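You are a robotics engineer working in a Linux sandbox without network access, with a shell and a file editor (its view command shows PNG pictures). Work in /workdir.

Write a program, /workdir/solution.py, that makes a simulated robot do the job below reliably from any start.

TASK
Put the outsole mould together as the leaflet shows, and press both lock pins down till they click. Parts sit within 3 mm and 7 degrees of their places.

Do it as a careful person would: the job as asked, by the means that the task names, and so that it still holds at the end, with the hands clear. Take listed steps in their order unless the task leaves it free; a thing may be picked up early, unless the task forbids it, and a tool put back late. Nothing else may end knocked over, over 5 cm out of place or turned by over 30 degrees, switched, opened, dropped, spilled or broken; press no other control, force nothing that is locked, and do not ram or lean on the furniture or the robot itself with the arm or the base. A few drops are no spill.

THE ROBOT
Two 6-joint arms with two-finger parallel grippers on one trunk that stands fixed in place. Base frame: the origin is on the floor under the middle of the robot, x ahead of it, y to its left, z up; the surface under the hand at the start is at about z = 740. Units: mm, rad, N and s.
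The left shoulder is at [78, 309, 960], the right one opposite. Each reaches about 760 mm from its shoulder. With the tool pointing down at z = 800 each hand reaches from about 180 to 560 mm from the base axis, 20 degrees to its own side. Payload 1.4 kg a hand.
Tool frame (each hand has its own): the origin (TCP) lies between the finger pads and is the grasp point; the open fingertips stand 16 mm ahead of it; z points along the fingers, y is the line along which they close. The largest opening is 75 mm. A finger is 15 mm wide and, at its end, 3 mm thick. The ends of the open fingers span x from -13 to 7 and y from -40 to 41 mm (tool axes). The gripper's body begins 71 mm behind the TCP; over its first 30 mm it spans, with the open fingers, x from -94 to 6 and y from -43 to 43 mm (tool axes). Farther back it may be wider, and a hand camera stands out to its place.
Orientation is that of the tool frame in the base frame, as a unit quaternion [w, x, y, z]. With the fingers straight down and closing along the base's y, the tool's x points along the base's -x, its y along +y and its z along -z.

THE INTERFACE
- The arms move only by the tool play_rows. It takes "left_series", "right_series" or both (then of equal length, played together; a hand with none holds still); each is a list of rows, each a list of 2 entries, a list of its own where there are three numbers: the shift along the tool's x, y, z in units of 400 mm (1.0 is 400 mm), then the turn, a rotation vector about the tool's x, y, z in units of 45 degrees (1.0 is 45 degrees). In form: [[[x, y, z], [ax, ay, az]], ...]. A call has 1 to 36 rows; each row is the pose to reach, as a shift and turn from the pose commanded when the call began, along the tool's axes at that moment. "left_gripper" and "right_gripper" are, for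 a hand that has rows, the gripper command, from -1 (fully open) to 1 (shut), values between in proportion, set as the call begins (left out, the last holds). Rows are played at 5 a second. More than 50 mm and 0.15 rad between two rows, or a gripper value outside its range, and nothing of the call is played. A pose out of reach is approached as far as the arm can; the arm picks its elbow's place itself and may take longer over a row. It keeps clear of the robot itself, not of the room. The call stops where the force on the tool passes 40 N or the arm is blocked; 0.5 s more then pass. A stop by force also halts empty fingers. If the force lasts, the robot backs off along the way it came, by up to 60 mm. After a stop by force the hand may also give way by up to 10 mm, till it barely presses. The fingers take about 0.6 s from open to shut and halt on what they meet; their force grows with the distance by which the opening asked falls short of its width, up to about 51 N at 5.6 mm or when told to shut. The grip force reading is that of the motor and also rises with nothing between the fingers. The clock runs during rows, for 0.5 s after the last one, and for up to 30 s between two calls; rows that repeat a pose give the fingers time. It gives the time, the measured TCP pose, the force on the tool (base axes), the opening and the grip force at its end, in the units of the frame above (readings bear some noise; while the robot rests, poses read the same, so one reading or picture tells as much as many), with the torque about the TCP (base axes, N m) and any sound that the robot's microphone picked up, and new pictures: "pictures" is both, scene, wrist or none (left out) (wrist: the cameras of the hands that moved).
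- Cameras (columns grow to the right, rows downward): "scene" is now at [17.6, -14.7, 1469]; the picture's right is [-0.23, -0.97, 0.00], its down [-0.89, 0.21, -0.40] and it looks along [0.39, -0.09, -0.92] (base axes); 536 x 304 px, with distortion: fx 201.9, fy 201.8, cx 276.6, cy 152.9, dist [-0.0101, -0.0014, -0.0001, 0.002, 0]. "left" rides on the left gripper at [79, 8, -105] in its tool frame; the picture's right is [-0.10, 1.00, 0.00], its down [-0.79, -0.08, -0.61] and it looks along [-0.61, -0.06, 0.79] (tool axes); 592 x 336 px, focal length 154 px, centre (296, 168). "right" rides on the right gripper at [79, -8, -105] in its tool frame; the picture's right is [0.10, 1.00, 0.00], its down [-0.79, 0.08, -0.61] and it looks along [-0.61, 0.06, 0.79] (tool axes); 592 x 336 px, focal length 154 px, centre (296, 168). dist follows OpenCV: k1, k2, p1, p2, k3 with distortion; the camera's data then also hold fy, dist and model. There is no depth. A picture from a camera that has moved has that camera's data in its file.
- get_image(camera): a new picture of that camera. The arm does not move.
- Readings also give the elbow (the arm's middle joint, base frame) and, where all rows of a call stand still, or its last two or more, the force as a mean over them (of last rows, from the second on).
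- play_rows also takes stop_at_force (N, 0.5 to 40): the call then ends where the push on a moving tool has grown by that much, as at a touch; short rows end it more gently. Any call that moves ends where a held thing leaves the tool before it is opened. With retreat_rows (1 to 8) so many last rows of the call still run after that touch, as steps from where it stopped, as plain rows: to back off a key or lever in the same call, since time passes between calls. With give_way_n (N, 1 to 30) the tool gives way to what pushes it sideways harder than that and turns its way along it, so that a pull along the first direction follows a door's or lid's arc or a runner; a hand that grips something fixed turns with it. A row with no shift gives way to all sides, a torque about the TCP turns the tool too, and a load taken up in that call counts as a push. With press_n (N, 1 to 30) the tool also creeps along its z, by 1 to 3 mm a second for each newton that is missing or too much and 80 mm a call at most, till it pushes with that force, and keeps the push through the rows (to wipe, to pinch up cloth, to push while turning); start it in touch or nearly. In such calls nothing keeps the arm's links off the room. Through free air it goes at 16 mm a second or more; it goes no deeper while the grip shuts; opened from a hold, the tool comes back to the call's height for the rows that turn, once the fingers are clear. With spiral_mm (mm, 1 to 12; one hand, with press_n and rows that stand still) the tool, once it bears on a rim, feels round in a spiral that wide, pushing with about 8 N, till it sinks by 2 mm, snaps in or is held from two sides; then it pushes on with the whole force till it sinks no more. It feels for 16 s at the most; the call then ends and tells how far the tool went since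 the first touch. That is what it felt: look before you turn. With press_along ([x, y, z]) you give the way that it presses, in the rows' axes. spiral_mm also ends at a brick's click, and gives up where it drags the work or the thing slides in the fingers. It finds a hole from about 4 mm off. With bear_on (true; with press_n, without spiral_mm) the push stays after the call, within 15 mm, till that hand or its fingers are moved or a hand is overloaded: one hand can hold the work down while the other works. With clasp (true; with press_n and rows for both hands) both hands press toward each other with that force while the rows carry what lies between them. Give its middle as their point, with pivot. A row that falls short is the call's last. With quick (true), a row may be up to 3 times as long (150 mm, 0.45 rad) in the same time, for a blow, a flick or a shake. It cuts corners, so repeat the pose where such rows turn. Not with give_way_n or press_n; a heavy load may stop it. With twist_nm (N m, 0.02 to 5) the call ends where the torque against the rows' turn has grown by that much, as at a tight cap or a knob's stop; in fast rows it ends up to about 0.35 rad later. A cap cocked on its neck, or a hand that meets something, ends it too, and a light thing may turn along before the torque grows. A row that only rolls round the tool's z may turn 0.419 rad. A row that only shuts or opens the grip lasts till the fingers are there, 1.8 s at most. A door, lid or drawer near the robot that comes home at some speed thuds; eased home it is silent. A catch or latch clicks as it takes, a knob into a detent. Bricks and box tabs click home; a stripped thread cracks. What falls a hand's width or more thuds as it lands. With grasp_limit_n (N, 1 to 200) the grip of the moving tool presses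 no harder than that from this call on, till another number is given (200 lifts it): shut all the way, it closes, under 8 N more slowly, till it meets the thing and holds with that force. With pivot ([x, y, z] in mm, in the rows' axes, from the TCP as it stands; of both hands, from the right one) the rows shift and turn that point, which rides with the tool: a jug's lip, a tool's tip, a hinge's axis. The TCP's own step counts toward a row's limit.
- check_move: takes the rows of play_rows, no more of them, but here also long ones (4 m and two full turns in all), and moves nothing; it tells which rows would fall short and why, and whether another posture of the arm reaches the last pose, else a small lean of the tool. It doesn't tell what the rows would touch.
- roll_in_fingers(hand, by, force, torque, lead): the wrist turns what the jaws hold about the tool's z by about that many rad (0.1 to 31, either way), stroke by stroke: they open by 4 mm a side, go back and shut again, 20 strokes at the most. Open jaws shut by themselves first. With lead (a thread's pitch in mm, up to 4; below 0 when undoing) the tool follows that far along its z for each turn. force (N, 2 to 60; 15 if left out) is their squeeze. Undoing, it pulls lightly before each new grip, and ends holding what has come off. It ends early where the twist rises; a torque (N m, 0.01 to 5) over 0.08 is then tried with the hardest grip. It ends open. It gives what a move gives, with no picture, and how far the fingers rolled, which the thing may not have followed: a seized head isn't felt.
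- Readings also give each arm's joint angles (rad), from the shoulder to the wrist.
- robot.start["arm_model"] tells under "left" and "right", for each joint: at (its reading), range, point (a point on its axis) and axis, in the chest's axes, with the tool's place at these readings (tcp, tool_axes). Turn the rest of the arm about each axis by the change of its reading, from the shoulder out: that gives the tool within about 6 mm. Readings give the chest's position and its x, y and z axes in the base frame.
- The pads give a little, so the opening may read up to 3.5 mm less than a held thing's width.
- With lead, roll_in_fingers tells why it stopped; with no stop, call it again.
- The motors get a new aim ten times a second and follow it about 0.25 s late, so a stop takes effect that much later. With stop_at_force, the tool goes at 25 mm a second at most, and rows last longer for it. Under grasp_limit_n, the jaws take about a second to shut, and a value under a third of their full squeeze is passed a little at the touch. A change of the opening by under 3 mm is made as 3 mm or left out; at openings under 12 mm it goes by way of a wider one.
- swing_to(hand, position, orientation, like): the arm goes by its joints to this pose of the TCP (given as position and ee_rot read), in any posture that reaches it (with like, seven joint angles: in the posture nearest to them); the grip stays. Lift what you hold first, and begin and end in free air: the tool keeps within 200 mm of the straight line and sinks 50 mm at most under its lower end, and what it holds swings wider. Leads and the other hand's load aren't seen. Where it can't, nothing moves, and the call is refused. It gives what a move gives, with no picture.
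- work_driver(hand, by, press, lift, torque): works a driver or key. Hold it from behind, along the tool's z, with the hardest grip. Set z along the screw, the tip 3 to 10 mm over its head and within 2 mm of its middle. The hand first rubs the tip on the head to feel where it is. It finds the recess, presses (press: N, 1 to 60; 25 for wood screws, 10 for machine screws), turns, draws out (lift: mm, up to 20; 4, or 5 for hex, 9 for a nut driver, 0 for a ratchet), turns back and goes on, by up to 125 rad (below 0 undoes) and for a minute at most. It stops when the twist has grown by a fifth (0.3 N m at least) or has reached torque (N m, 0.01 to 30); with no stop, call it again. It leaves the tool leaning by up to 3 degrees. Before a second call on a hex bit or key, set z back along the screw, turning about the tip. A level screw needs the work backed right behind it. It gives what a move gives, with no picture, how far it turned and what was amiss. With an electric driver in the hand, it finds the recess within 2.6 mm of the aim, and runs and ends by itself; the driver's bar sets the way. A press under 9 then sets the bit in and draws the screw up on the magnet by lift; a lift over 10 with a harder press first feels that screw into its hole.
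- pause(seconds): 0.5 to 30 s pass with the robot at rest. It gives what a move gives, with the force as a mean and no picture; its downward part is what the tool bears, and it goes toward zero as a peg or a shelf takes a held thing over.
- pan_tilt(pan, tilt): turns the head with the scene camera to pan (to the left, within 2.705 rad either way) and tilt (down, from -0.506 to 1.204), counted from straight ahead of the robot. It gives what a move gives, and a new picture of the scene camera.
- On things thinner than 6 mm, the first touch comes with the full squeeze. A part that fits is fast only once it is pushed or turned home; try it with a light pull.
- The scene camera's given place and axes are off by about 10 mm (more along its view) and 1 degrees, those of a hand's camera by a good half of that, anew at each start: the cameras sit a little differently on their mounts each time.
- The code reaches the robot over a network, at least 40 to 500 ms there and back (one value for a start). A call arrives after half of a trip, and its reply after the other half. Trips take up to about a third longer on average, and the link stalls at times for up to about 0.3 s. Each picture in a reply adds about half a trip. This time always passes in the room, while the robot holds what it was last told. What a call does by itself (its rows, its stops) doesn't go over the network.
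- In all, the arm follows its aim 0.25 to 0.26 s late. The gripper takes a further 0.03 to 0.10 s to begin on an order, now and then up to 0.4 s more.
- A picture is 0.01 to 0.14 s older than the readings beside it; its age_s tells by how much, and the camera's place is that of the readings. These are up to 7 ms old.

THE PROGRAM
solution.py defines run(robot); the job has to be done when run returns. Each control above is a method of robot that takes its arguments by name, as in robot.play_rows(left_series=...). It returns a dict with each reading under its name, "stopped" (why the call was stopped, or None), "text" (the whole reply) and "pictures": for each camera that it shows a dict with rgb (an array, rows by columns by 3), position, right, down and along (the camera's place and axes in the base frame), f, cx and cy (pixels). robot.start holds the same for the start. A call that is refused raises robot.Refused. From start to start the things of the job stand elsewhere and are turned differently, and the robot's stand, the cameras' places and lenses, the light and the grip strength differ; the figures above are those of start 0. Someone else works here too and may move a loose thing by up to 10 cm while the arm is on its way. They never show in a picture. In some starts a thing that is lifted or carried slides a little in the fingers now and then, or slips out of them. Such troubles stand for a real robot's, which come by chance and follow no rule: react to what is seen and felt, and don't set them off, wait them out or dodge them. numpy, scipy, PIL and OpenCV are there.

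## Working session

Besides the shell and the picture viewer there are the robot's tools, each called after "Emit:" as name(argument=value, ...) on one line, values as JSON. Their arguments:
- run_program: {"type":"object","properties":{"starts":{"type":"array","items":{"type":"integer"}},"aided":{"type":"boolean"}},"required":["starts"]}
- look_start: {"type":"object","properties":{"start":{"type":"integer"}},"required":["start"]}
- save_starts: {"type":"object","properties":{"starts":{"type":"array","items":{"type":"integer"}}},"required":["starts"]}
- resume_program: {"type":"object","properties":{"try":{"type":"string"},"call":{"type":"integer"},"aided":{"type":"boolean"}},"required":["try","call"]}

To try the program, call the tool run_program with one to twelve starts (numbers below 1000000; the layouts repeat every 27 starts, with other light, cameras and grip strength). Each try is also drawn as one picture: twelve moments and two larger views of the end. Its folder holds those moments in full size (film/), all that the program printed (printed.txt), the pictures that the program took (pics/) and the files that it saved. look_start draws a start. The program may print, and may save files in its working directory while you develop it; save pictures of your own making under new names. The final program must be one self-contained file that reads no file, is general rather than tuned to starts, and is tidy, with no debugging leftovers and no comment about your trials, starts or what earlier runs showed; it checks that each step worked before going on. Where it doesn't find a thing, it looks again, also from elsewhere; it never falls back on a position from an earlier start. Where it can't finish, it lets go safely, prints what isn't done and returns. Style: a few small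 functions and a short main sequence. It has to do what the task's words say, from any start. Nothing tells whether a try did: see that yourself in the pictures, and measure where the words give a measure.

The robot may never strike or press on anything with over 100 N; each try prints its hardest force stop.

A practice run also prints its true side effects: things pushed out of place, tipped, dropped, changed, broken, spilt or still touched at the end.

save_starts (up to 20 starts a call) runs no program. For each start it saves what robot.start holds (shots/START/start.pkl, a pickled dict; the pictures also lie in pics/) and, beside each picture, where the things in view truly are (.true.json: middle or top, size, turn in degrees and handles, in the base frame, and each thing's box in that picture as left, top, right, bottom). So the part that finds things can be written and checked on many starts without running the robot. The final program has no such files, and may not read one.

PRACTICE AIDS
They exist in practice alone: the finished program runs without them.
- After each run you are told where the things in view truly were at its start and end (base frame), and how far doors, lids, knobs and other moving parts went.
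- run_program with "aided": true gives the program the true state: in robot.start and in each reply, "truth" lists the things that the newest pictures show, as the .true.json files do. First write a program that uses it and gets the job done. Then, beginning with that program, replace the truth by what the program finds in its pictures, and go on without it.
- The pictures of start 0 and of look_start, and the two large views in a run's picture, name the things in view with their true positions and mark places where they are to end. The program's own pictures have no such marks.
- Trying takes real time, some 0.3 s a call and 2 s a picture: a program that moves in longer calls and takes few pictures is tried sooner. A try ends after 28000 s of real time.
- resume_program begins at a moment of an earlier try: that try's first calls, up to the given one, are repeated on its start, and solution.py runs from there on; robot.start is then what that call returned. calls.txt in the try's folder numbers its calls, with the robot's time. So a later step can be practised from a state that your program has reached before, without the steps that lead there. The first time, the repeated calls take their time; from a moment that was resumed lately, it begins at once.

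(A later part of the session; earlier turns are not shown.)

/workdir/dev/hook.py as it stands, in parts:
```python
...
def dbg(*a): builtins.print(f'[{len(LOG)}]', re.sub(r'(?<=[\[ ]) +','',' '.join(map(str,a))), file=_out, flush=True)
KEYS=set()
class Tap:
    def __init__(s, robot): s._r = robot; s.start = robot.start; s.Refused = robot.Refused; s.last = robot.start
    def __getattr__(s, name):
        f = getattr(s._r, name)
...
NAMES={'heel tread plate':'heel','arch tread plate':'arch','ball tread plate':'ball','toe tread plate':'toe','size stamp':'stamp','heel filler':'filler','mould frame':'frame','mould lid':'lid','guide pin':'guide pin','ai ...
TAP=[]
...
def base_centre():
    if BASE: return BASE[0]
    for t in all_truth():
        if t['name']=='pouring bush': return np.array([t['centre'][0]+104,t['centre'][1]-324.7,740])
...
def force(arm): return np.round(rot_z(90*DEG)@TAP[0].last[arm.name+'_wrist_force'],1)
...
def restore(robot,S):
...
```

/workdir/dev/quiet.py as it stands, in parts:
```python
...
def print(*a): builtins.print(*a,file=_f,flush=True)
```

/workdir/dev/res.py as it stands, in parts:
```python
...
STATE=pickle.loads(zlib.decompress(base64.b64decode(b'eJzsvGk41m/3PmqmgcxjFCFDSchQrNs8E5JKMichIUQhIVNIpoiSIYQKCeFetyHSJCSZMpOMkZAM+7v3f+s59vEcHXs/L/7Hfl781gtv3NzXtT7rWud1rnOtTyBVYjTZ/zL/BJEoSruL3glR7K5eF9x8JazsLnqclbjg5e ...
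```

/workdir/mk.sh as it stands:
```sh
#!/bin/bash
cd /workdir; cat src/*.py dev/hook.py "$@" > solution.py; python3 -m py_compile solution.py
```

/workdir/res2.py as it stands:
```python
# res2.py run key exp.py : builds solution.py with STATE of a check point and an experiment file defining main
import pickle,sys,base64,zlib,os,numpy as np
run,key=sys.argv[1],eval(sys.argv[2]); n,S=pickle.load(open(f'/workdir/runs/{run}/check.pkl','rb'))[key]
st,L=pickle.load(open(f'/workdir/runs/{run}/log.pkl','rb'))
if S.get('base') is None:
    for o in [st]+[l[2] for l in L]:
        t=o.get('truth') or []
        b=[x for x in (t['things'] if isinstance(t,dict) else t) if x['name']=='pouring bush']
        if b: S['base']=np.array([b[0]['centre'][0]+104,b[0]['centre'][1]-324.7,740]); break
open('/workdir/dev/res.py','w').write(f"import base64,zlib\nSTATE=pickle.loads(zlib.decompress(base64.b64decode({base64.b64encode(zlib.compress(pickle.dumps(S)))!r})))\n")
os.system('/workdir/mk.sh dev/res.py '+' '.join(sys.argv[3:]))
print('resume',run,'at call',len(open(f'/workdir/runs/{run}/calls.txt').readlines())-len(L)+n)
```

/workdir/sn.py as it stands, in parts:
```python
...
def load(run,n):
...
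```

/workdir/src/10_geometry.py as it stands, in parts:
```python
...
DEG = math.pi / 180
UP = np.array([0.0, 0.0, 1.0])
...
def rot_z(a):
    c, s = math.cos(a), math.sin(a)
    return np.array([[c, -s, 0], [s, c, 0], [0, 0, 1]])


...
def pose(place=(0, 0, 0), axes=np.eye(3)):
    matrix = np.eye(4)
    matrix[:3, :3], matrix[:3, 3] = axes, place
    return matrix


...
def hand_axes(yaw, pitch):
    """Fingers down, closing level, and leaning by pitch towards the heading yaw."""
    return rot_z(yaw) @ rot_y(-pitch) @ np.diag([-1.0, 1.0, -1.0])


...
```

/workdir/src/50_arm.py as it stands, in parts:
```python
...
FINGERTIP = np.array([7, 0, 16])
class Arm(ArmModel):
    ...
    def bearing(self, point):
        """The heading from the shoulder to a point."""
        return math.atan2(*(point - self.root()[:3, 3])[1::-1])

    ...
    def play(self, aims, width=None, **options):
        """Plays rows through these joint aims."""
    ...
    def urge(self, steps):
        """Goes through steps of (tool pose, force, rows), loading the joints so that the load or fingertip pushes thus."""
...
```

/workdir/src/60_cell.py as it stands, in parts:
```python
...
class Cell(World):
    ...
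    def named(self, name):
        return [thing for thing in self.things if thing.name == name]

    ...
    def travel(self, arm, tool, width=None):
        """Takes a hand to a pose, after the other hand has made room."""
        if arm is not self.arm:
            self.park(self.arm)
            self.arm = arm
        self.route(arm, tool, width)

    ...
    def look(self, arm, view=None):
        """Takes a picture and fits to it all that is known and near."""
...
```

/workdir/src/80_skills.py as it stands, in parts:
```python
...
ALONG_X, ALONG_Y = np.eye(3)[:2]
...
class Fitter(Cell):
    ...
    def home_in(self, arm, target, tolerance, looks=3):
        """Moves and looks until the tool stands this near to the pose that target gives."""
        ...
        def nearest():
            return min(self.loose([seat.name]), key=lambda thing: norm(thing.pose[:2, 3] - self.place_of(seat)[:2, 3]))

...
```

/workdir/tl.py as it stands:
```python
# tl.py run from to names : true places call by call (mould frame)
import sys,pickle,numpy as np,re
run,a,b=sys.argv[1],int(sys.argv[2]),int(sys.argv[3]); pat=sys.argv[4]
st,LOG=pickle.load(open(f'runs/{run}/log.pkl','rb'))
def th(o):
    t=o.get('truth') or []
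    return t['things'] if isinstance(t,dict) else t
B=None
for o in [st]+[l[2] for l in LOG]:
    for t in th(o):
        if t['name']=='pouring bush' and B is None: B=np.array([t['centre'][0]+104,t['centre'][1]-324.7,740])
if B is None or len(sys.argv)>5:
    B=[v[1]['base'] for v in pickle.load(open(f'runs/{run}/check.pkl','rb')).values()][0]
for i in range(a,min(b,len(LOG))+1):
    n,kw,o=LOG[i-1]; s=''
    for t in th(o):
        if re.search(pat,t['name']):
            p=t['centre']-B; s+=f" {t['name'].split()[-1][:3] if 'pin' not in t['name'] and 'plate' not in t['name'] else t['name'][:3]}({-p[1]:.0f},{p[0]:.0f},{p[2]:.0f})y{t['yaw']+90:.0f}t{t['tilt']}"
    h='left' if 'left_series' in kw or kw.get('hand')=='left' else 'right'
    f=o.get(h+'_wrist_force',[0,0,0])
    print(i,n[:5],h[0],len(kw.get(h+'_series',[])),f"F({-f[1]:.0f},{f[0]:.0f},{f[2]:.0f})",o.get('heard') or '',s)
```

Emit:
resume_program(try="050_start4", call=627, aided=true)

```text
start 4: the program ran to its end; ended at 1418 s after 10 calls; force stops 0; side effects: md lid is still touched; picture: runs/051_start4/film.png
truly, at the start (base frame, mm): heel tread plate middle [415.0, -357.0, 752.0], turned -169.0 degrees; arch tread plate middle [408.0, -504.0, 747.0], turned -107.0 degrees; ball tread plate middle [498.0, -383.0, 747.0], turned 69.0 degrees; toe tread plate middle [644.0, -88.0, 747.0], turned 155.0 degrees; size stamp middle [397.0, -456.0, 750.0], turned -171.0 degrees; heel filler middle [335.0, -435.0, 745.0], turned -66.0 degrees; mould frame middle [383.0, -53.0, 751.0], turned -51.0 degrees; mould lid middle [475.0, 140.0, 755.0], turned -3.0 degrees; guide pin middle [617.0, 235.0, 782.0], turned -90.0 degrees; air vent middle [403.0, 235.0, 776.0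], turned -90.0 degrees; guide pin middle [577.0, 235.0, 782.0], turned -90.0 degrees; air vent middle [369.0, 235.0, 776.0], turned -90.0 degrees; pouring bush middle [443.0, 235.0, 779.0], turned -90.0 degrees; lock pin middle [508.0, 276.0, 750.0], turned 67.0 degrees; lock pin middle [771.0, 185.0, 750.0], turned 44.0 degrees; yellow sandal middle [427.0, 495.0, 760.0], turned -5.0 degrees
truly, at the end (base frame, mm): mould frame middle [546.0, -91.0, 779.0], turned -90.0 degrees; mould lid middle [547.0, -91.0, 805.0], turned -90.0 degrees; guide pin middle [547.0, 4.0, 780.0], turned -123.0 degrees; air vent middle [581.0, -122.0, 808.0], turned 36.0 degrees; guide pin middle [547.0, -185.0, 780.0], turned -124.0 degrees; air vent middle [616.0, -183.0, 747.0], turned 31.0 degrees; lock pin middle [771.0, 185.0, 750.0], turned 44.0 degrees; mould leaflet middle [801.0, -104.0, 873.0], turned -91.0 degrees
```

```bash
cd /workdir && cat runs/051_start4/out.txt | cut -c1-220
```

```text
[4] look l [2. -3. 120.] inn [2.3 0.4 -1.2] bas53 ven52 ven61 gui53 gui51 fra0 lid38 q3 -0.5 | 
[5]  glide err [-0.6 0.2 0.4] [0.1 0.1 -0.1] F [0.9 0.4 1.7] T [-0.6 -4.8 101.7]
[6] look l [-0. -5. 102.] inn [0.4 -0.2 0.8] bas42 ven38 ven42 gui51 gui37 fra0 lid39 q3 -0.5 | 
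[8]  urge lag [-0.1 -1.5 0.1] [-0.2 0.1 -0.1] F [-2.5 -3.5 6.9] T [-0. -6.5 96.4] 
[9]  urge lag [2.4 -0.7 1.1] [0.2 -0.1 -0. ] F [6.4 3.9 3.8] T [-1.6 -6. 97.4] 
[9] @ 0 [-1. -0.1] [6.4 3.9 3.8] [-2. -1. 1.] F(0,-0,39)y1 L(-1,-1,65)y1 G(-95,-1,40)t3 V(57,1,60)y-44 G(93,-0,40)t2 V(-67,0,60)y-16 
[10]  urge lag [-0.5 -1.2 1.5] [-0.2 -0.1 -0.1] F [-6.8 -4.8 3.5] T [3.4 -7.4 97.8] 
[10] @ 1 [1. -0.3] [-6.8 -4.8 3.5] [3. -2. 2.] F(1,-1,39)y0 L(1,-0,65)y0 G(-94,0,40)t1 V(32,34,68)y126t180 G(95,-0,40)t2 V(93,69,7)y121t90 
```

```bash
cd /workdir && cat > dev/e13.py <<'E'
def tr():
    t=TAP[0].last.get('truth') or []; B=base_centre(); s=''; V=[]
    for x in (t['things'] if isinstance(t,dict) else t):
        n=NAMES.get(x['name']); p=rot_z(90*DEG)@(x['centre']-B)
        if n in('vent','guide pin','lid','frame'):
            s+=f"{n[0].upper()}({p[0]:.0f},{p[1]:.0f},{p[2]:.0f})"+(f"y{x['yaw']+90:.0f}" if n!='guide pin' else '')+(f"t{x['tilt']} " if x['tilt'] else ' ')
            if n=='vent': V.append(x['tilt']<20 and abs(p[2]-60)<3)
    return s,V
def main(robot):
    c=restore(robot,STATE); arm=c.arms[1]; lid=c.named('lid')[0]
    axes=hand_axes(arm.bearing(np.zeros(3)),45*DEG)
    def tool(d): return pose(np.array([4,0,80.])+d-axes@FINGERTIP,axes)
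    c.travel(arm,tool(25*UP),0); c.look(arm); c.home_in(arm,lambda:tool(5*UP),1)
    r=arm.play([arm.aim],pictures='both'); dbg([x for x in r['truth']['things'] if 'lid' in x['name'] or 'vent' in x['name']] if isinstance(r['truth'],dict) else r['truth'][:3])
    arm.urge([(tool(0*UP),-4*UP,5)])
    base=arm.aim.copy(); q0=arm.nearest(tool(0*UP))
    d=np.zeros(3)
    for k,way in enumerate(WAYS):
      way=np.array([*way,0.])
      for j in range(14):
        d=d+(14*way-d)*(1/(14-j))
        arm.play([base+arm.nearest(tool(d))-q0])
        s,V=tr(); dbg('@',k,j,force(arm),np.round(arm.tool()[:3,3]-tool(0*UP)[:3,3],1),s)
        if not any(V): return
WAYS=[(0,1),(0,-1),(0,1),(0,-1),(1,0),(-1,0),(1,0),(-1,0)]
E
python3 res2.py 050_start4 12 dev/e13.py
```

```text
resume 050_start4 at call 627
```

Emit:
resume_program(try="050_start4", call=627, aided=true)

```text
start 4: the program ran to its end; ended at 1431 s after 26 calls; force stops 0; side effects: md lid is still touched; picture: runs/052_start4/film.png
truly, at the start (base frame, mm): heel tread plate middle [415.0, -357.0, 752.0], turned -169.0 degrees; arch tread plate middle [408.0, -504.0, 747.0], turned -107.0 degrees; ball tread plate middle [498.0, -383.0, 747.0], turned 69.0 degrees; toe tread plate middle [644.0, -88.0, 747.0], turned 155.0 degrees; size stamp middle [397.0, -456.0, 750.0], turned -171.0 degrees; heel filler middle [335.0, -435.0, 745.0], turned -66.0 degrees; mould frame middle [383.0, -53.0, 751.0], turned -51.0 degrees; mould lid middle [475.0, 140.0, 755.0], turned -3.0 degrees; guide pin middle [617.0, 235.0, 782.0], turned -90.0 degrees; air vent middle [403.0, 235.0, 776.0], turned -90.0 degrees; guide pin middle [577.0, 235.0, 782.0], turned -90.0 degrees; air vent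 middle [369.0, 235.0, 776.0], turned -90.0 degrees; pouring bush middle [443.0, 235.0, 779.0], turned -90.0 degrees; lock pin middle [508.0, 276.0, 750.0], turned 67.0 degrees; lock pin middle [771.0, 185.0, 750.0], turned 44.0 degrees; yellow sandal middle [427.0, 495.0, 760.0], turned -5.0 degrees
truly, at the end (base frame, mm): mould frame middle [547.0, -90.0, 779.0], turned -90.0 degrees; mould lid middle [548.0, -90.0, 805.0], turned -90.0 degrees; guide pin middle [548.0, 4.0, 780.0], turned -123.0 degrees; air vent middle [548.0, -167.0, 805.0], turned -179.0 degrees; guide pin middle [548.0, -184.0, 780.0], turned -124.0 degrees; air vent middle [527.0, 29.0, 780.0], turned -108.0 degrees; lock pin middle [771.0, 185.0, 750.0], turned 44.0 degrees; mould leaflet middle [801.0, -104.0, 873.0], turned -91.0 degrees
truly, parts that move: shoe box right lid wing turns from 90 (shut) to 0 (open) degrees: 0 at the start, 0 to 0 on the way, 0 at the end; shoe box lid flap turns from 90 (shut) to 0 (open) degrees: 0 at the start, 0 to 0 on the way, 0 at the end; shoe box lid turns from 90 (shut) to 0 (open) degrees: 0 at the start, 0 to 0 on the way, 0 at the end; shoe box right back ear turns from 90 (shut) to 0 (open) degrees: 0 at the start, 0 to 0 on the way, 0 at the end
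```

```bash
cd /workdir && cat runs/052_start4/out.txt | cut -c1-420
```

```text
[4] look l [1. -3. 121.] inn [1.9 0.6 -1.2] bas52 ven59 ven56 gui66 gui55 fra0 lid41 q3 -0.5 | 
[5]  glide err [0.1 -0.5 -0.5] [0.1 -0. -0. ] F [-0.8 0.8 1.8] T [0.2 -5.4 100.8]
[6] look l [-1. -4. 102.] inn [-1.4 1.3 0.7] bas44 ven39 ven55 gui80 gui50 fra0 lid44 q3 -0.5 | 
[7]  glide err [-1. 0.2 0.4] [0. 0. 0.1] F [-4.9 -5. -0.5] T [-0.9 -4.8 101.7]
[8]  glide err [-0.1 0.9 1. ] [0.1 -0.1 0.1] F [-4.6 -4. 0.6] T [-0.1 -4. 102.3]
[9]  glide err [-1.1 -0.2 -1.4] [-0.2 0.1 0.1] F [0.7 1.6 1.5] T [-1. -5.2 99.9]
[10]  glide err [0.6 1.7 3.5] [0.1 -0. -0. ] F [2.1 1.9 0.5] T [0.7 -3.3 104.8]
[11] look l [1. -4. 104.] inn [0.2 -0.7 -0.8] bas44 ven35 ven47 gui91 gui48 fra0 lid43 q3 -0.5 | 
[12]  glide err [1.1 1.5 2.7] [0.2 -0.2 -0. ] F [4.1 4.9 -0.1] T [1.1 -3.5 104. ]
[13]  glide err [1.1 1.5 2.7] [0.2 -0.2 -0. ] F [2.6 5. 0.5] T [1.1 -3.5 104. ]
[14]  glide err [-0.2 0. -1. ] [-0. 0.1 0. ] F [2.8 3.5 -0.3] T [-0.1 -5. 100.2]
[15] look l [-0. -5. 99.] inn [0.2 -0. -0.8] bas42 ven55 ven62 gui67 gui76 fra0 lid43 q3 -0.5 | 
[16] [{'name': 'mould frame', 'centre': [546.0, -90.0, 779.0], 'size': [264.0, 75.0, 22.0], 'yaw': -89.0, 'tilt': 0, 'foot_top_z': [768.0, 790.0]}, {'name': 'mould lid', 'centre': [546.0, -89.0, 805.0], 'size': [264.0, 75.0, 30.0], 'yaw': -89.0, 'tilt': 0, 'foot_top_z': [790.0, 820.0]}, {'name': 'guide pin', 'centre': [546.0, 5.0, 780.0], 'size': [10.0, 10.0, 56.0], 'yaw': -123.0, 'tilt': 3, 'foot_top_z': [752.0, 808
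[17]  urge lag [0.1 -1.6 -0.7] [-0.2 0.2 -0.1] F [-1.2 -1.3 7. ] T [0.2 -6.6 95.5] 
[18] @ 0 0 [-6.1 -6.1 7.1] [0.1 -1.6 -0.7] F(0,-0,39)y1 L(-1,-1,65)y1 G(-95,-1,40)t3 V(57,1,60)y-44 G(93,-0,40)t2 V(-67,0,60)y-16 
[19] @ 0 1 [-4.4 -4.7 6.2] [0.1 -1.6 -0.7] F(0,-0,39)y1 L(-1,-1,65)y1 G(-95,-1,40)t3 V(57,1,60)y-44 G(93,-0,40)t2 V(-67,0,60)y-16 
[20] @ 0 2 [-5. -6.7 6.1] [-0. -0.8 -0.8] F(0,-0,39)y1 L(-1,-1,65)y1 G(-95,-1,40)t3 V(57,1,60)y-44 G(93,-0,40)t2 V(-67,0,60)y-16 
[21] @ 0 3 [-5.1 -6.5 6.1] [-0.2 -0.7 -0.2] F(0,-0,39)y1 L(-1,-1,65)y1 G(-95,-1,40)t3 V(57,1,60)y-44 G(93,-0,40)t2 V(-67,0,60)y-16 
[22] @ 0 4 [-4.9 -6.6 6.4] [-0.1 -0.5 -1.2] F(0,-0,39)y1 L(-1,-1,65)y1 G(-95,-1,40)t3 V(57,1,60)y-44 G(93,-0,40)t2 V(-67,0,60)y-16 
[23] @ 0 5 [-2.9 -5.7 5.1] [0.3 0.6 0.2] F(0,-0,39)y1 L(-1,0,65)y1 G(-94,-1,40)t2 V(57,1,60)y-44 G(94,1,40)t2 V(-66,0,60)y-16 
[24] @ 0 6 [-2.3 -3.6 7.4] [0.4 0.2 -1.1] F(0,-0,39)y1 L(-1,0,65)y1 G(-94,-1,40)t2 V(57,1,60)y-44 G(94,1,40)t2 V(-66,0,60)y-16 
[25] @ 0 7 [-4.5 -7.5 6.1] [0.5 0.9 -1. ] F(0,-0,39)y1 L(-1,0,65)y1 G(-94,-1,40)t2 V(57,2,60)y-44 G(94,1,40)t2 V(-66,1,60)y-16 
[26] @ 0 8 [-2. -3.6 7. ] [1. 1.1 -1.3] F(0,-0,39)y0 L(0,1,65)y0 G(-94,1,40)t2 V(77,1,65)y-89t90 G(94,1,40)t1 V(-112,-21,39)y-6t109 
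```

```bash
cd /workdir && cat > jl.py <<'E'
import sys,pickle,numpy as np,glob,os
def th(o):
    t=o.get('truth') or []
    return t['things'] if isinstance(t,dict) else t
for run in sys.argv[1:]:
    if not os.path.exists(f'runs/{run}/log.pkl'): continue
    st,LOG=pickle.load(open(f'runs/{run}/log.pkl','rb'))
    try: B=[v[1]['base'] for v in pickle.load(open(f'runs/{run}/check.pkl','rb')).values() if v[1]['base'] is not None][0]
    except Exception: continue
    out=[];prev=None;F='?';V={}
    for i,(n,kw,o) in enumerate(LOG,1):
        L=None; jolt=''; seen=[]
        for t in th(o):
            p=t['centre']-B; x,y=-p[1],p[0]
            if t['name']=='mould frame' and abs(x)<5 and abs(y)<5: F=f"{x:.0f},{y:.0f},{t['yaw']+90:.0f}"
            if t['name']=='mould lid' and abs(x)<5 and abs(y)<5 and p[2]<67: L=f"{x:.0f},{y:.0f},{t['yaw']+90:.0f}"
            if t['name']=='air vent':
                ok=t['tilt']<12 and abs(p[2]-60)<1.5 and abs(y)<6
                if ok: V[x>0]=t['yaw']
                elif t['tilt']>40 and V and (round(x/5),round(y/5)) not in V.get('gone',[]) and 'play' in n and 'gripper' not in str(kw.keys()): pass
                seen.append((ok,t['tilt']))
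        if L and V:
            key=(F,L,sum(t>40 for ok,t in seen)>0)
            if prev is None or key[:2]!=prev[:2] or key[2]>prev[2]:
                out.append(f"{i}:"+(f"F{F}" if prev is None or F!=prev[0] else '')+f"L{L}".replace('-0','0')+('*' if prev and key[2]>prev[2] else ''))
                prev=key
    if out: print(run,' '.join(out).replace('-0','0'))
E
python3 jl.py $(ls runs | grep -E '^0(3[0-9]|4[0-9]|50)') | cut -c1-900
```

```text
031_start2 253:F-1,-1,0L-2,-1,0 256:F-1,0,0L-2,-1,0 281:F-1,-1,0L-2,-1,0 282:L-2,-2,0 318:L-1,-2,0
032_start2 1:F-1,-1,0L-1,-2,0 51:F0,-1,0L0,0,0 59:L0,-1,-1 77:L-1,-1,-1 81:F0,0,0L0,0,0 96:F0,-1,0L0,0,0 98:L-1,0,0
043_start2 1:F-1,-1,0L-1,-2,0 123:F0,0,1L1,0,1 124:F0,-1,0L-1,-2,0 125:F1,0,1L1,0,1 126:F0,-1,0L0,-2,0 129:L0,-1,0 130:L0,-1,1 133:L0,-1,0 170:L0,-2,1 173:F0,0,0L0,0,-1 174:F0,-1,0L0,-1,0 175:F0,0,0L0,1,-1 176:F0,-1,0L0,-2,1 177:L0,-1,1 178:L0,-1,0 182:L0,0,0 184:F0,0,0L0,0,0 206:F1,0,0L1,1,0 207:L1,1,1 210:L2,0,0 211:F0,0,0L0,-1,0 223:L0,0,0 227:L0,-1,0
044_start1 471:F0,-1,0L0,0,0 499:L-1,-2,1 500:L-1,-2,0 531:F-1,-1,0L-1,-2,0 532:F0,-1,0L-1,-2,0 617:F-1,0,0L-1,0,1 618:F0,-1,0L-1,-2,0 619:F0,0,0L-1,0,1 620:F0,-1,0L0,-2,-1 621:L0,-1,0 735:L-1,-2,1 737:L-1,-1,1 738:L0,0,0 739:L0,-1,1 740:L0,-1,0 741:L0,-1,1 742:L0,0,0 743:F0,0,0L1,1,-1 754:L1,1,0* 768:L0,0,0 832:F0,-1,0L0,-1,1 835:F0,0,0L0,0,-1 836:F0,-1,0L0,-1,0 838:L-1,-2,1 839:L0,0,0 841:F0,0,0L0,0,0 842:L0,1,-1 850:L0,0,0
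044_start5 443:F0,-1,0L-1,-2,0 445:F0,0,0L0,0,1 446:L0,0,0 477:F0,0,1L0,-1,1 478:L-1,-1,1 504:F0,-1,1L-1,-2,1 508:L0,-2,1 618:F0,-1,0L0,-2,0 621:F0,0,1L0,0,1 622:F0,-1,0L1,-2,-1 623:F0,0,0L0,0,1 624:F1,-1,0L1,-2,0 625:L1,-1,0 633:F0,0,0L1,0,1 635:L0,-1,1* 677:L0,0,0
044_start6 691:F-1,-1,0L-2,-1,0 721:L-2,-2,0 752:L-1,-2,0 824:F0,0,1L1,0,1 825:F0,-1,0L-1,-2,0 826:F1,0,1L2,0,1 827:F0,-1,0L-1,-2,0 828:L0,-1,0 832:L1,-1,0 897:L1,-1,1 917:F1,0,0L1,1,-1 918:F0,-1,0L0,-1,1 919:F0,0,0L1,1,-1 920:F0,-1,0L0,-2,1 921:L0,-1,0 923:L1,0,0 928:L1,-1,0 949:L1,0,0 954:L1,-1,0 972:L0,-1,0
045_start5 1:F0,-1,1L0,-2,1 53:L0,-1,1 65:F0,-1,0L0,-1,1
050_start2 542:F0,-1,-1L-1,-2,-1 569:F0,-1,0L-1,-3,0 601:F1,-1,0L2,-1,0* 773:L1,-1,0 819:L0,0,0 828:F1,0,0L0,0,-1 846:L1,1,-1 848:L0,0,-1 869:L1,0,-1 917:L0,0,-1 918:L0,0,0 926:F1,-1,0L0,-1,0 945:L0,0,0 954:L0,0,0* 986:F0,-1,0L-1,-2,0
050_start4 588:F0,0,0L0,2,0 617:F0,-1,1L-2,-1,1 619:L-1,-1,1 651:F-1,-1,0L-2,-1,0* 654:F0,0,0L0,1,0
```

```bash
cd /workdir && python3 tl.py 044_start1 750 757 'vent|lid$|bush|frame|lock|guide' | cut -c1-230; python3 tl.py 044_start5 631 637 'vent|lid$|bush|frame|lock|guide' | cut -c1-230; python3 tl.py 050_start4 440 490 'plate|fill|stamp|frame' | tail -3;  python3 tl.py 050_start4 486 570 'plate|fill|stamp|frame|mould lid|guide' | awk '{k=$0; sub(/^[0-9]+ [a-z_]+ [lr] [0-9]+ F\([^)]*\)/,"",k); if(k!=p) print; p=k}' | cut -c1-260 | sed -n '8,40p'
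```

```text
750 play_ l 2 F(-1,-1,-0)   fra(0,0,39)y0t0 lid(1,1,65)y-1t0 gui(-94,1,40)y-34t3 ven(58,1,60)y-45t0 gui(94,0,40)y-11t0 ven(-65,2,60)y-16t0 bus(-35,1,63)y-15t0 loc(-116,6,78)y258t10 loc(119,0,65)y-65t0
751 play_ l 11 F(-2,-2,10)   fra(0,0,39)y0t0 lid(1,1,65)y-1t0 gui(-94,1,40)y-34t3 ven(59,1,61)y-45t0 gui(94,0,40)y-11t0 ven(-65,2,60)y-16t0 bus(-35,1,63)y-15t0 loc(-116,6,76)y258t11 loc(119,0,65)y-65t0
752 play_ l 7 F(-4,-5,11)   fra(0,0,39)y0t0 lid(1,1,65)y-1t1 gui(-94,1,40)y-34t3 ven(59,1,61)y-45t1 gui(94,0,40)y-11t0 ven(-65,2,61)y-16t1 bus(-35,1,64)y-15t1 loc(-116,6,76)y258t11 loc(119,0,65)y-65t0
753 swing l 0 F(-3,-5,3)   fra(0,0,39)y0t0 lid(1,1,66)y-1t1 gui(-94,1,40)y-34t3 ven(59,1,61)y-45t1 gui(94,0,40)y-11t0 ven(-65,2,61)y-16t1 bus(-35,1,64)y-15t1 loc(-116,6,76)y258t11 loc(119,0,65)y-65t0
754 play_ l 5 F(-0,-2,-0) thud  fra(0,0,39)y0t0 lid(1,1,65)y0t0 gui(-94,1,40)y-34t2 ven(228,161,7)y94t90 gui(94,0,40)y-11t1 ven(-64,-116,7)y185t90 bus(-35,1,63)y-15t0 loc(-118,4,73)y258t9 loc(120,0,65)y-65t1
755 play_ l 5 F(0,-1,-3)   fra(0,0,39)y0t0 lid(1,1,65)y0t0 gui(-94,1,40)y-34t2 ven(228,161,7)y94t90 gui(94,0,40)y-11t1 ven(-64,-116,7)y185t90 bus(-35,1,63)y-15t0 loc(-118,4,73)y258t9 loc(120,0,65)y-65t1
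756 swing l 0 F(1,1,-1)   fra(0,0,39)y0t0 lid(1,1,65)y0t0 gui(-94,1,40)y-34t2 ven(228,161,7)y94t90 gui(94,0,40)y-11t1 ven(-64,-116,7)y185t90 bus(-35,1,63)y-15t0 loc(-118,4,73)y258t9 loc(120,0,65)y-65t1
757 play_ l 1 F(1,1,-0)   fra(0,0,39)y0t0 lid(1,1,65)y0t0 gui(-94,1,40)y-34t2 ven(228,161,7)y94t90 gui(94,0,40)y-11t1 ven(-64,-116,7)y185t90 bus(-35,1,63)y-15t0 loc(-118,4,73)y258t9 loc(120,0,65)y-65t1
631 play_ r 2 F(1,-2,1)   fra(1,-1,39)y0t0 lid(1,-1,65)y0t0 gui(-93,0,40)y-33t2 ven(59,1,60)y-44t0 gui(95,0,40)y-57t2 ven(-65,-1,60)y-45t0 bus(-35,-1,63)y-14t0 loc(-422,-95,10)y192t90 loc(118,3,79)y-26t6
632 play_ r 2 F(1,-2,1)   fra(1,-1,39)y0t0 lid(1,-1,65)y0t0 gui(-93,0,40)y-33t2 ven(59,1,60)y-44t0 gui(95,0,40)y-56t2 ven(-65,-1,60)y-45t0 bus(-35,-1,63)y-14t0 loc(-422,-95,10)y192t90 loc(118,3,79)y-26t6
633 play_ r 2 F(-0,-1,1)   fra(0,0,39)y0t0 lid(1,0,65)y1t0 gui(-94,0,40)y-33t2 ven(59,1,60)y-44t0 gui(94,1,40)y-57t2 ven(-66,-1,60)y-44t0 bus(-35,-1,63)y-14t0 loc(-422,-95,10)y192t90 loc(118,4,79)y-26t6
634 play_ r 2 F(1,-1,2)   fra(0,0,39)y0t0 lid(1,0,65)y1t0 gui(-94,0,40)y-33t2 ven(59,1,60)y-44t0 gui(94,1,40)y-57t2 ven(-66,-1,60)y-44t0 bus(-35,-1,63)y-14t0 loc(-422,-95,10)y192t90 loc(118,4,79)y-26t6
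635 play_ r 11 F(2,-3,8)   fra(0,0,39)y0t0 lid(0,-1,65)y1t0 gui(-94,0,40)y-33t1 ven(10,-70,7)y-56t90 gui(94,0,40)y-56t0 ven(-66,-1,60)y-44t0 bus(-37,-1,63)y-14t0 loc(-422,-95,10)y192t90 loc(117,3,72)y-26t6
636 play_ r 7 F(-0,-1,10)   fra(0,0,39)y0t0 lid(0,-1,65)y1t0 gui(-94,0,40)y-33t1 ven(10,-70,7)y-56t90 gui(94,0,40)y-56t0 ven(-66,-1,60)y-44t0 bus(-37,-1,63)y-14t0 loc(-422,-95,10)y192t90 loc(117,3,71)y-25t6
637 swing r 0 F(1,-3,3)   fra(0,0,39)y0t0 lid(0,-1,65)y1t0 gui(-94,0,40)y-33t1 ven(10,-70,7)y-56t90 gui(94,0,40)y-56t0 ven(-66,-1,60)y-44t0 bus(-37,-1,63)y-14t0 loc(-422,-95,10)y192t90 loc(117,3,71)y-25t6
488 play_ r 14 F(-2,6,-1)   hee(-53,0,35)y1t0 arc(-11,1,30)y1t0 bal(25,-1,30)y1t0 toe(59,-1,30)y2t0 sta(-10,1,26)y-34t0 fil(-53,0,43)y84t0 fra(1,-1,39)y0t0
489 play_ r 1 F(-2,5,1)   hee(-53,0,35)y1t0 arc(-11,1,30)y1t0 bal(25,-1,30)y1t0 toe(59,-1,30)y2t0 sta(-10,1,26)y-34t0 fil(-53,0,43)y84t0 fra(1,-1,39)y0t0
490 play_ r 15 F(-3,4,-0)   hee(-53,0,35)y1t0 arc(-11,1,30)y1t0 bal(25,-1,30)y1t0 toe(59,-1,30)y2t0 sta(-10,1,26)y-34t0 fil(-53,0,43)y84t0 fra(1,-1,39)y0t0
511 play_ r 3 F(-1,0,-2)   hee(-53,0,35)y1t0 arc(-11,1,30)y1t0 bal(25,-1,30)y1t0 toe(59,-1,30)y2t0 sta(-10,1,26)y-34t0 fil(-53,0,43)y84t0 fra(1,-1,39)y0t0 lid(-2,11,88)y-2t14 gui(-94,0,40)y-34t1 gui(94,0,40)y-43t1
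513 play_ r 2 F(1,-3,-2)   hee(-53,0,35)y1t0 arc(-11,1,30)y1t0 bal(25,-1,30)y1t0 toe(59,-1,30)y2t0 sta(-10,1,26)y-34t0 fil(-53,0,43)y84t0 fra(1,-1,39)y0t0 lid(0,11,86)y-2t14 gui(-94,0,40)y-34t1 gui(94,0,40)y-43t1
515 play_ r 17 F(-1,8,-2)   hee(-53,0,35)y1t0 arc(-11,1,30)y1t0 bal(25,-1,30)y1t0 toe(59,-1,30)y2t0 sta(-10,1,26)y-34t0 fil(-53,0,43)y84t0 fra(0,-1,39)y0t0 lid(0,5,80)y-3t13 gui(-94,-1,40)y-34t3 gui(94,-1,40)y-44t3
516 play_ r 9 F(2,-2,3)   hee(-53,0,35)y1t0 arc(-11,1,30)y1t0 bal(25,-1,30)y1t0 toe(59,-1,30)y2t0 sta(-10,1,26)y-34t0 fil(-53,0,43)y84t0 fra(0,-1,39)y0t0 lid(-1,5,81)y-3t2 gui(-95,0,40)y-34t1 gui(94,0,40)y-37t2
517 play_ r 7 F(2,-2,6)   hee(-53,0,35)y1t0 arc(-11,1,30)y1t0 bal(25,-1,30)y1t0 toe(59,-1,30)y2t0 sta(-10,1,26)y-34t0 fil(-53,0,43)y84t0 fra(-1,0,39)y0t0 lid(-2,6,80)y-3t2 gui(-95,1,40)y-33t3 gui(93,0,40)y-35t3
518 play_ r 21 F(-1,4,2)   hee(-53,0,35)y1t0 arc(-11,1,30)y1t0 bal(25,-1,30)y1t0 toe(59,-1,30)y2t0 sta(-10,1,26)y-34t0 fil(-53,0,43)y84t0 fra(-1,-1,39)y0t0 lid(-2,4,81)y-3t2 gui(-95,1,40)y-33t2 gui(93,0,40)y-34t3
520 play_ r 1 F(1,0,-0)   hee(-53,0,35)y1t0 arc(-11,1,30)y1t0 bal(25,-1,30)y1t0 toe(59,-1,30)y2t0 sta(-10,1,26)y-34t0 fil(-53,0,43)y84t0 fra(-1,-1,39)y0t0 lid(-2,5,81)y-3t2 gui(-95,1,40)y-33t2 gui(93,0,40)y-34t3
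521 play_ r 4 F(-0,-1,-6)   hee(-53,0,35)y1t0 arc(-11,1,30)y1t0 bal(25,-1,30)y1t0 toe(59,-1,30)y2t0 sta(-10,1,26)y-34t0 fil(-53,0,43)y84t0 fra(-1,-1,39)y0t0 lid(-2,4,90)y-3t2 gui(-95,0,40)y-33t2 gui(93,-1,40)y-34t3
522 play_ r 4 F(-2,4,-3)   hee(-53,0,35)y1t0 arc(-11,1,30)y1t0 bal(25,-1,30)y1t0 toe(59,-1,30)y2t0 sta(-10,1,26)y-34t0 fil(-53,0,43)y84t0 fra(-1,-1,39)y0t0 lid(0,-12,97)y-3t10 gui(-95,0,40)y-33t2 gui(93,-1,40)y-34t3
523 swing r 0 F(-1,2,-1)   hee(-53,0,35)y1t0 arc(-11,1,30)y1t0 bal(25,-1,30)y1t0 toe(59,-1,30)y2t0 sta(-10,1,26)y-34t0 fil(-53,0,43)y84t0 fra(-1,-1,39)y0t0 lid(3,-19,90)y-2t8 gui(-95,0,40)y-33t2 gui(93,-1,40)y-34t3
524 play_ r 1 F(1,-0,-1)   hee(-53,0,35)y1t0 arc(-11,1,30)y1t0 bal(25,-1,30)y1t0 toe(59,-1,30)y2t0 sta(-10,1,26)y-34t0 fil(-53,0,43)y84t0 fra(-1,-1,39)y0t0 lid(3,-19,89)y-2t8 gui(-95,0,40)y-33t2 gui(93,-1,40)y-34t3
525 play_ r 3 F(-0,0,-1)   hee(-53,0,35)y1t0 arc(-11,1,30)y1t0 bal(25,-1,30)y1t0 toe(59,-1,30)y2t0 sta(-10,1,26)y-34t0 fil(-53,0,43)y84t0 fra(-1,-1,39)y0t0 lid(-1,-11,86)y-2t10 gui(-95,0,40)y-33t2 gui(93,-1,40)y-34t3
527 play_ r 17 F(2,-5,1)   hee(-53,0,35)y1t0 arc(-11,1,30)y1t0 bal(25,-1,30)y1t0 toe(59,-1,30)y2t0 sta(-10,1,26)y-34t0 fil(-53,0,43)y84t0 fra(0,0,39)y0t0 lid(-1,-4,79)y-2t10 gui(-94,1,40)y-34t2 gui(94,1,40)y-34t3
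528 play_ r 9 F(0,-2,4)   hee(-53,0,35)y1t0 arc(-11,1,30)y1t0 bal(25,-1,30)y1t0 toe(59,-1,30)y2t0 sta(-10,1,26)y-34t0 fil(-53,0,43)y84t0 fra(0,0,39)y0t0 lid(-1,0,80)y-1t2 gui(-94,1,40)y-34t2 gui(94,1,40)y-34t3
529 play_ r 7 F(-1,-3,8)   hee(-53,0,35)y1t0 arc(-11,2,30)y1t0 bal(25,0,30)y1t0 toe(59,0,30)y2t0 sta(-10,1,26)y-34t0 fil(-53,1,43)y84t0 fra(0,1,39)y0t0 lid(0,1,79)y-1t3 gui(-94,1,40)y-34t3 gui(94,1,40)y-34t3
530 play_ r 21 F(-2,2,2)   hee(-53,0,35)y1t0 arc(-11,2,30)y1t0 bal(25,0,30)y1t0 toe(59,0,30)y2t0 sta(-10,1,26)y-34t0 fil(-53,1,43)y84t0 fra(0,0,39)y0t0 lid(0,0,80)y-1t2 gui(-94,1,40)y-35t3 gui(94,1,40)y-34t3
531 swing r 0 F(-1,-0,-0)   hee(-53,0,35)y1t0 arc(-11,2,30)y1t0 bal(25,0,30)y1t0 toe(59,0,30)y2t0 sta(-10,1,26)y-34t0 fil(-53,1,43)y84t0 fra(0,0,39)y0t0 lid(0,0,79)y-1t3 gui(-94,1,40)y-35t3 gui(94,1,40)y-34t3
533 play_ r 4 F(-0,-0,-5)   hee(-53,0,35)y1t0 arc(-11,2,30)y1t0 bal(25,0,30)y1t0 toe(59,0,30)y2t0 sta(-10,1,26)y-34t0 fil(-53,1,43)y84t0 fra(0,0,39)y0t0 lid(1,-2,88)y-1t3 gui(-94,0,40)y-34t0 gui(94,1,40)y-34t3
534 play_ r 5 F(3,-6,-3)   hee(-53,0,35)y1t0 arc(-11,2,30)y1t0 bal(25,0,30)y1t0 toe(59,0,30)y2t0 sta(-10,1,26)y-34t0 fil(-53,1,43)y84t0 fra(0,0,39)y0t0 lid(1,11,96)y-1t14 gui(-94,0,40)y-34t0 gui(94,1,40)y-34t3
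535 swing r 0 F(0,-2,-2)   hee(-53,0,35)y1t0 arc(-11,2,30)y1t0 bal(25,0,30)y1t0 toe(59,0,30)y2t0 sta(-10,1,26)y-34t0 fil(-53,1,43)y84t0 fra(0,0,39)y0t0 lid(3,6,91)y-1t15 gui(-94,0,40)y-34t0 gui(94,1,40)y-34t3
537 play_ r 2 F(-1,0,-1)   hee(-53,0,35)y1t0 arc(-11,2,30)y1t0 bal(25,0,30)y1t0 toe(59,0,30)y2t0 sta(-10,1,26)y-34t0 fil(-53,1,43)y84t0 fra(0,0,39)y0t0 lid(0,12,87)y-1t14 gui(-94,0,40)y-34t0 gui(94,1,40)y-34t3
539 play_ r 17 F(-3,10,-1)   hee(-53,0,35)y1t0 arc(-11,1,30)y1t0 bal(25,-1,30)y1t0 toe(59,0,30)y2t0 sta(-10,1,26)y-34t0 fil(-53,1,43)y83t0 fra(0,-1,39)y0t0 lid(0,4,80)y-2t13 gui(-94,-1,40)y-34t3 gui(94,-1,40)y-34t3
540 play_ r 9 F(-0,0,3)   hee(-53,0,35)y1t0 arc(-11,1,30)y1t0 bal(25,-1,30)y1t0 toe(59,0,30)y2t0 sta(-10,1,26)y-34t0 fil(-53,1,43)y83t0 fra(-1,0,39)y0t0 lid(-2,5,80)y-2t3 gui(-95,1,40)y-34t3 gui(93,0,40)y-34t3
541 play_ r 7 F(2,-1,8)   hee(-53,0,35)y1t0 arc(-11,1,30)y1t0 bal(25,-1,30)y1t0 toe(59,0,30)y2t0 sta(-10,1,26)y-34t0 fil(-53,1,43)y83t0 fra(-1,0,39)y0t0 lid(-2,6,79)y-3t3 gui(-95,1,40)y-33t3 gui(93,1,40)y-34t3
542 play_ r 21 F(-2,4,3)   hee(-53,0,35)y1t0 arc(-11,1,30)y1t0 bal(25,-1,30)y1t0 toe(59,0,30)y2t0 sta(-10,1,26)y-34t0 fil(-53,1,43)y83t0 fra(-1,0,39)y0t0 lid(-2,5,80)y-3t2 gui(-95,1,40)y-34t3 gui(93,0,40)y-35t3
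545 play_ r 4 F(0,-0,-5)   hee(-53,0,35)y1t0 arc(-11,1,30)y1t0 bal(25,-1,30)y1t0 toe(59,0,30)y2t0 sta(-10,1,26)y-34t0 fil(-53,1,43)y83t0 fra(-1,0,39)y0t0 lid(-2,4,89)y-3t3 gui(-95,1,40)y-34t3 gui(93,0,40)y-35t3
546 play_ r 4 F(-2,5,-5)   hee(-53,0,35)y1t0 arc(-11,1,30)y1t0 bal(25,-1,30)y1t0 toe(59,0,30)y2t0 sta(-10,1,26)y-34t0 fil(-53,1,43)y83t0 fra(-1,0,39)y0t0 lid(1,-11,96)y-2t9 gui(-95,1,40)y-34t3 gui(93,0,40)y-35t3
547 swing r 0 F(-1,1,-0)   hee(-53,0,35)y1t0 arc(-11,1,30)y1t0 bal(25,-1,30)y1t0 toe(59,0,30)y2t0 sta(-10,1,26)y-34t0 fil(-53,1,43)y83t0 fra(-1,0,39)y0t0 lid(4,-18,89)y-1t7 gui(-95,1,40)y-34t3 gui(93,0,40)y-35t3
549 play_ r 3 F(0,1,-1)   hee(-53,0,35)y1t0 arc(-11,1,30)y1t0 bal(25,-1,30)y1t0 toe(59,0,30)y2t0 sta(-10,1,26)y-34t0 fil(-53,1,43)y83t0 fra(-1,0,39)y0t0 lid(1,-12,85)y-1t9 gui(-95,1,40)y-34t3 gui(93,0,40)y-35t3
550 play_ r 2 F(3,-3,-1)   hee(-53,0,35)y1t0 arc(-11,1,30)y1t0 bal(25,-1,30)y1t0 toe(59,0,30)y2t0 sta(-10,1,26)y-34t0 fil(-53,1,43)y83t0 fra(-1,0,39)y0t0 lid(0,-12,85)y-1t9 gui(-95,1,40)y-34t3 gui(93,0,40)y-35t3
551 play_ r 2 F(0,0,-5)   hee(-53,0,35)y1t0 arc(-11,1,30)y1t0 bal(25,-1,30)y1t0 toe(59,0,30)y2t0 sta(-10,1,26)y-34t0 fil(-53,1,43)y83t0 fra(-1,0,39)y0t0 lid(-2,-8,90)y-2t10 gui(-95,1,40)y-34t3 gui(93,0,40)y-35t3
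552 play_ r 2 F(0,1,-3)   hee(-53,0,35)y1t0 arc(-11,1,30)y1t0 bal(25,-1,30)y1t0 toe(59,0,30)y2t0 sta(-10,1,26)y-34t0 fil(-53,1,43)y83t0 fra(-1,0,39)y0t0 lid(-2,-10,89)y-1t10 gui(-95,1,40)y-34t3 gui(93,0,40)y-35t3
554 play_ r 2 F(2,-4,-1)   hee(-53,0,35)y1t0 arc(-11,1,30)y1t0 bal(25,-1,30)y1t0 toe(59,0,30)y2t0 sta(-10,1,26)y-34t0 fil(-53,1,43)y83t0 fra(-1,0,39)y0t0 lid(0,-13,85)y-1t9 gui(-95,1,40)y-34t3 gui(93,0,40)y-35t3
```

```bash
cd /workdir && cat > dev/e13.py <<'E'
def tr():
    t=TAP[0].last.get('truth') or []; B=base_centre(); s=''; V=[]
    for x in (t['things'] if isinstance(t,dict) else t):
        n=NAMES.get(x['name']); p=rot_z(90*DEG)@(x['centre']-B)
        if n in('vent','lid','frame','bush'):
            s+=f"{n[0].upper()}({p[0]:.0f},{p[1]:.0f})"+f"y{x['yaw']+90:.0f}"+(f"t{x['tilt']} " if x['tilt'] else ' ')
            if n=='vent': V.append(x['tilt']<20 and abs(p[2]-60)<3)
    return s.replace('-0','0'),V
def main(robot):
    c=restore(robot,STATE); arm=c.arms[0]; lid=c.named('lid')[0]
    axes=hand_axes(arm.bearing(np.zeros(3)),40*DEG)
    def tool(d): return pose(np.array([4,0,80.])+d-axes@FINGERTIP,axes)
    c.travel(arm,tool(25*UP),0); c.look(arm); c.home_in(arm,lambda:tool(5*UP),1.5)
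    arm.play([arm.aim],pictures='both')
    arm.urge([(tool(0*UP),-4*UP,5)])
    rng=np.random.default_rng(SEED)
    for k in range(40):
        way=rot_z(rng.uniform(0,6.3))@ALONG_X
        arm.urge([(arm.tool(),-4*UP,1),(tool(4*way),-4*UP+FORCE*way,6)])
        s,V=tr(); dbg('@',k,np.int32(force(arm)),s)
        if not any(V): break
SEED=1;FORCE=2.5
E
python3 res2.py 044_start6 13 dev/e13.py
```

```text
resume 044_start6 at call 757
```

Emit:
resume_program(try="044_start6", call=757, aided=true)

```text
start 6: the program ran to its end; ended at 1805 s after 48 calls; force stops 0; side effects: md lid is still touched; picture: runs/053_start6/film.png
truly, at the start (base frame, mm): heel tread plate middle [654.0, -361.0, 752.0], turned 176.0 degrees; arch tread plate middle [396.0, -312.0, 747.0], turned 37.0 degrees; ball tread plate middle [444.0, -418.0, 747.0], turned -72.0 degrees; toe tread plate middle [587.0, -232.0, 747.0], turned 37.0 degrees; heel filler middle [347.0, -219.0, 745.0], turned -31.0 degrees; mould frame middle [445.0, -105.0, 751.0], turned -97.0 degrees; mould lid middle [486.0, 159.0, 755.0], turned 0.0 degrees; guide pin middle [617.0, 285.0, 782.0], turned -90.0 degrees; air vent middle [403.0, 285.0, 776.0], turned -90.0 degrees; guide pin middle [577.0, 285.0, 782.0], turned -90.0 degrees; air vent middle [369.0, 285.0, 776.0], turned -90.0 degrees; pouring bush middle [443.0, 285.0, 779.0], turned -90.0 degrees; lock pin middle [398.0, 361.0, 750.0], turned -178.0 degrees; lock pin middle [658.0, 225.0, 750.0], turned -6.0 degrees; yellow sandal middle [427.0, 545.0, 760.0], turned -5.0 degrees; shoe box lid flap middle [502.0, 630.0, 741.0], turned to 0.0 degrees (shut 90.0, open 0.0)
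truly, at the end (base frame, mm): mould frame middle [546.0, -40.0, 779.0], turned -90.0 degrees; mould lid middle [545.0, -40.0, 805.0], turned -90.0 degrees; guide pin middle [546.0, 54.0, 780.0], turned -123.0 degrees; air vent middle [545.0, -97.0, 800.0], turned -136.0 degrees; guide pin middle [546.0, -134.0, 780.0], turned -146.0 degrees; air vent middle [545.0, 27.0, 800.0], turned -120.0 degrees; pouring bush middle [546.0, -4.0, 803.0], turned -104.0 degrees; lock pin middle [398.0, 361.0, 750.0], turned -178.0 degrees; lock pin middle [658.0, 225.0, 750.0], turned -6.0 degrees; mould leaflet middle [776.0, -53.0, 873.0], turned -88.0 degrees; yellow sandal middle [427.0, 545.0, 760.0], turned -5.0 degrees; shoe box lid flap middle [502.0, 630.0, 741.0], turned to 0.0 degrees (shut 90.0, open 0.0); shoe box right lid wing middle [381.0, 723.0, 741.0], turned to 0.0 degrees (shut 90.0, open 0.0); buckle pack middle [577.0, 545.0, 751.0], turned -82.0 degrees; shoe box lid middle [502.0, 726.0, 741.0], turned to 0.0 degrees (shut 90.0, open 0.0)
truly, parts that move: shoe box lid flap turns from 90 (shut) to 0 (open) degrees: 0 at the start, 0 to 0 on the way, 0 at the end; shoe box right lid wing turns from 90 (shut) to 0 (open) degrees: 0 at the start, 0 to 0 on the way, 0 at the end; shoe box lid turns from 90 (shut) to 0 (open) degrees: 0 at the start, 0 to 0 on the way, 0 at the end
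```

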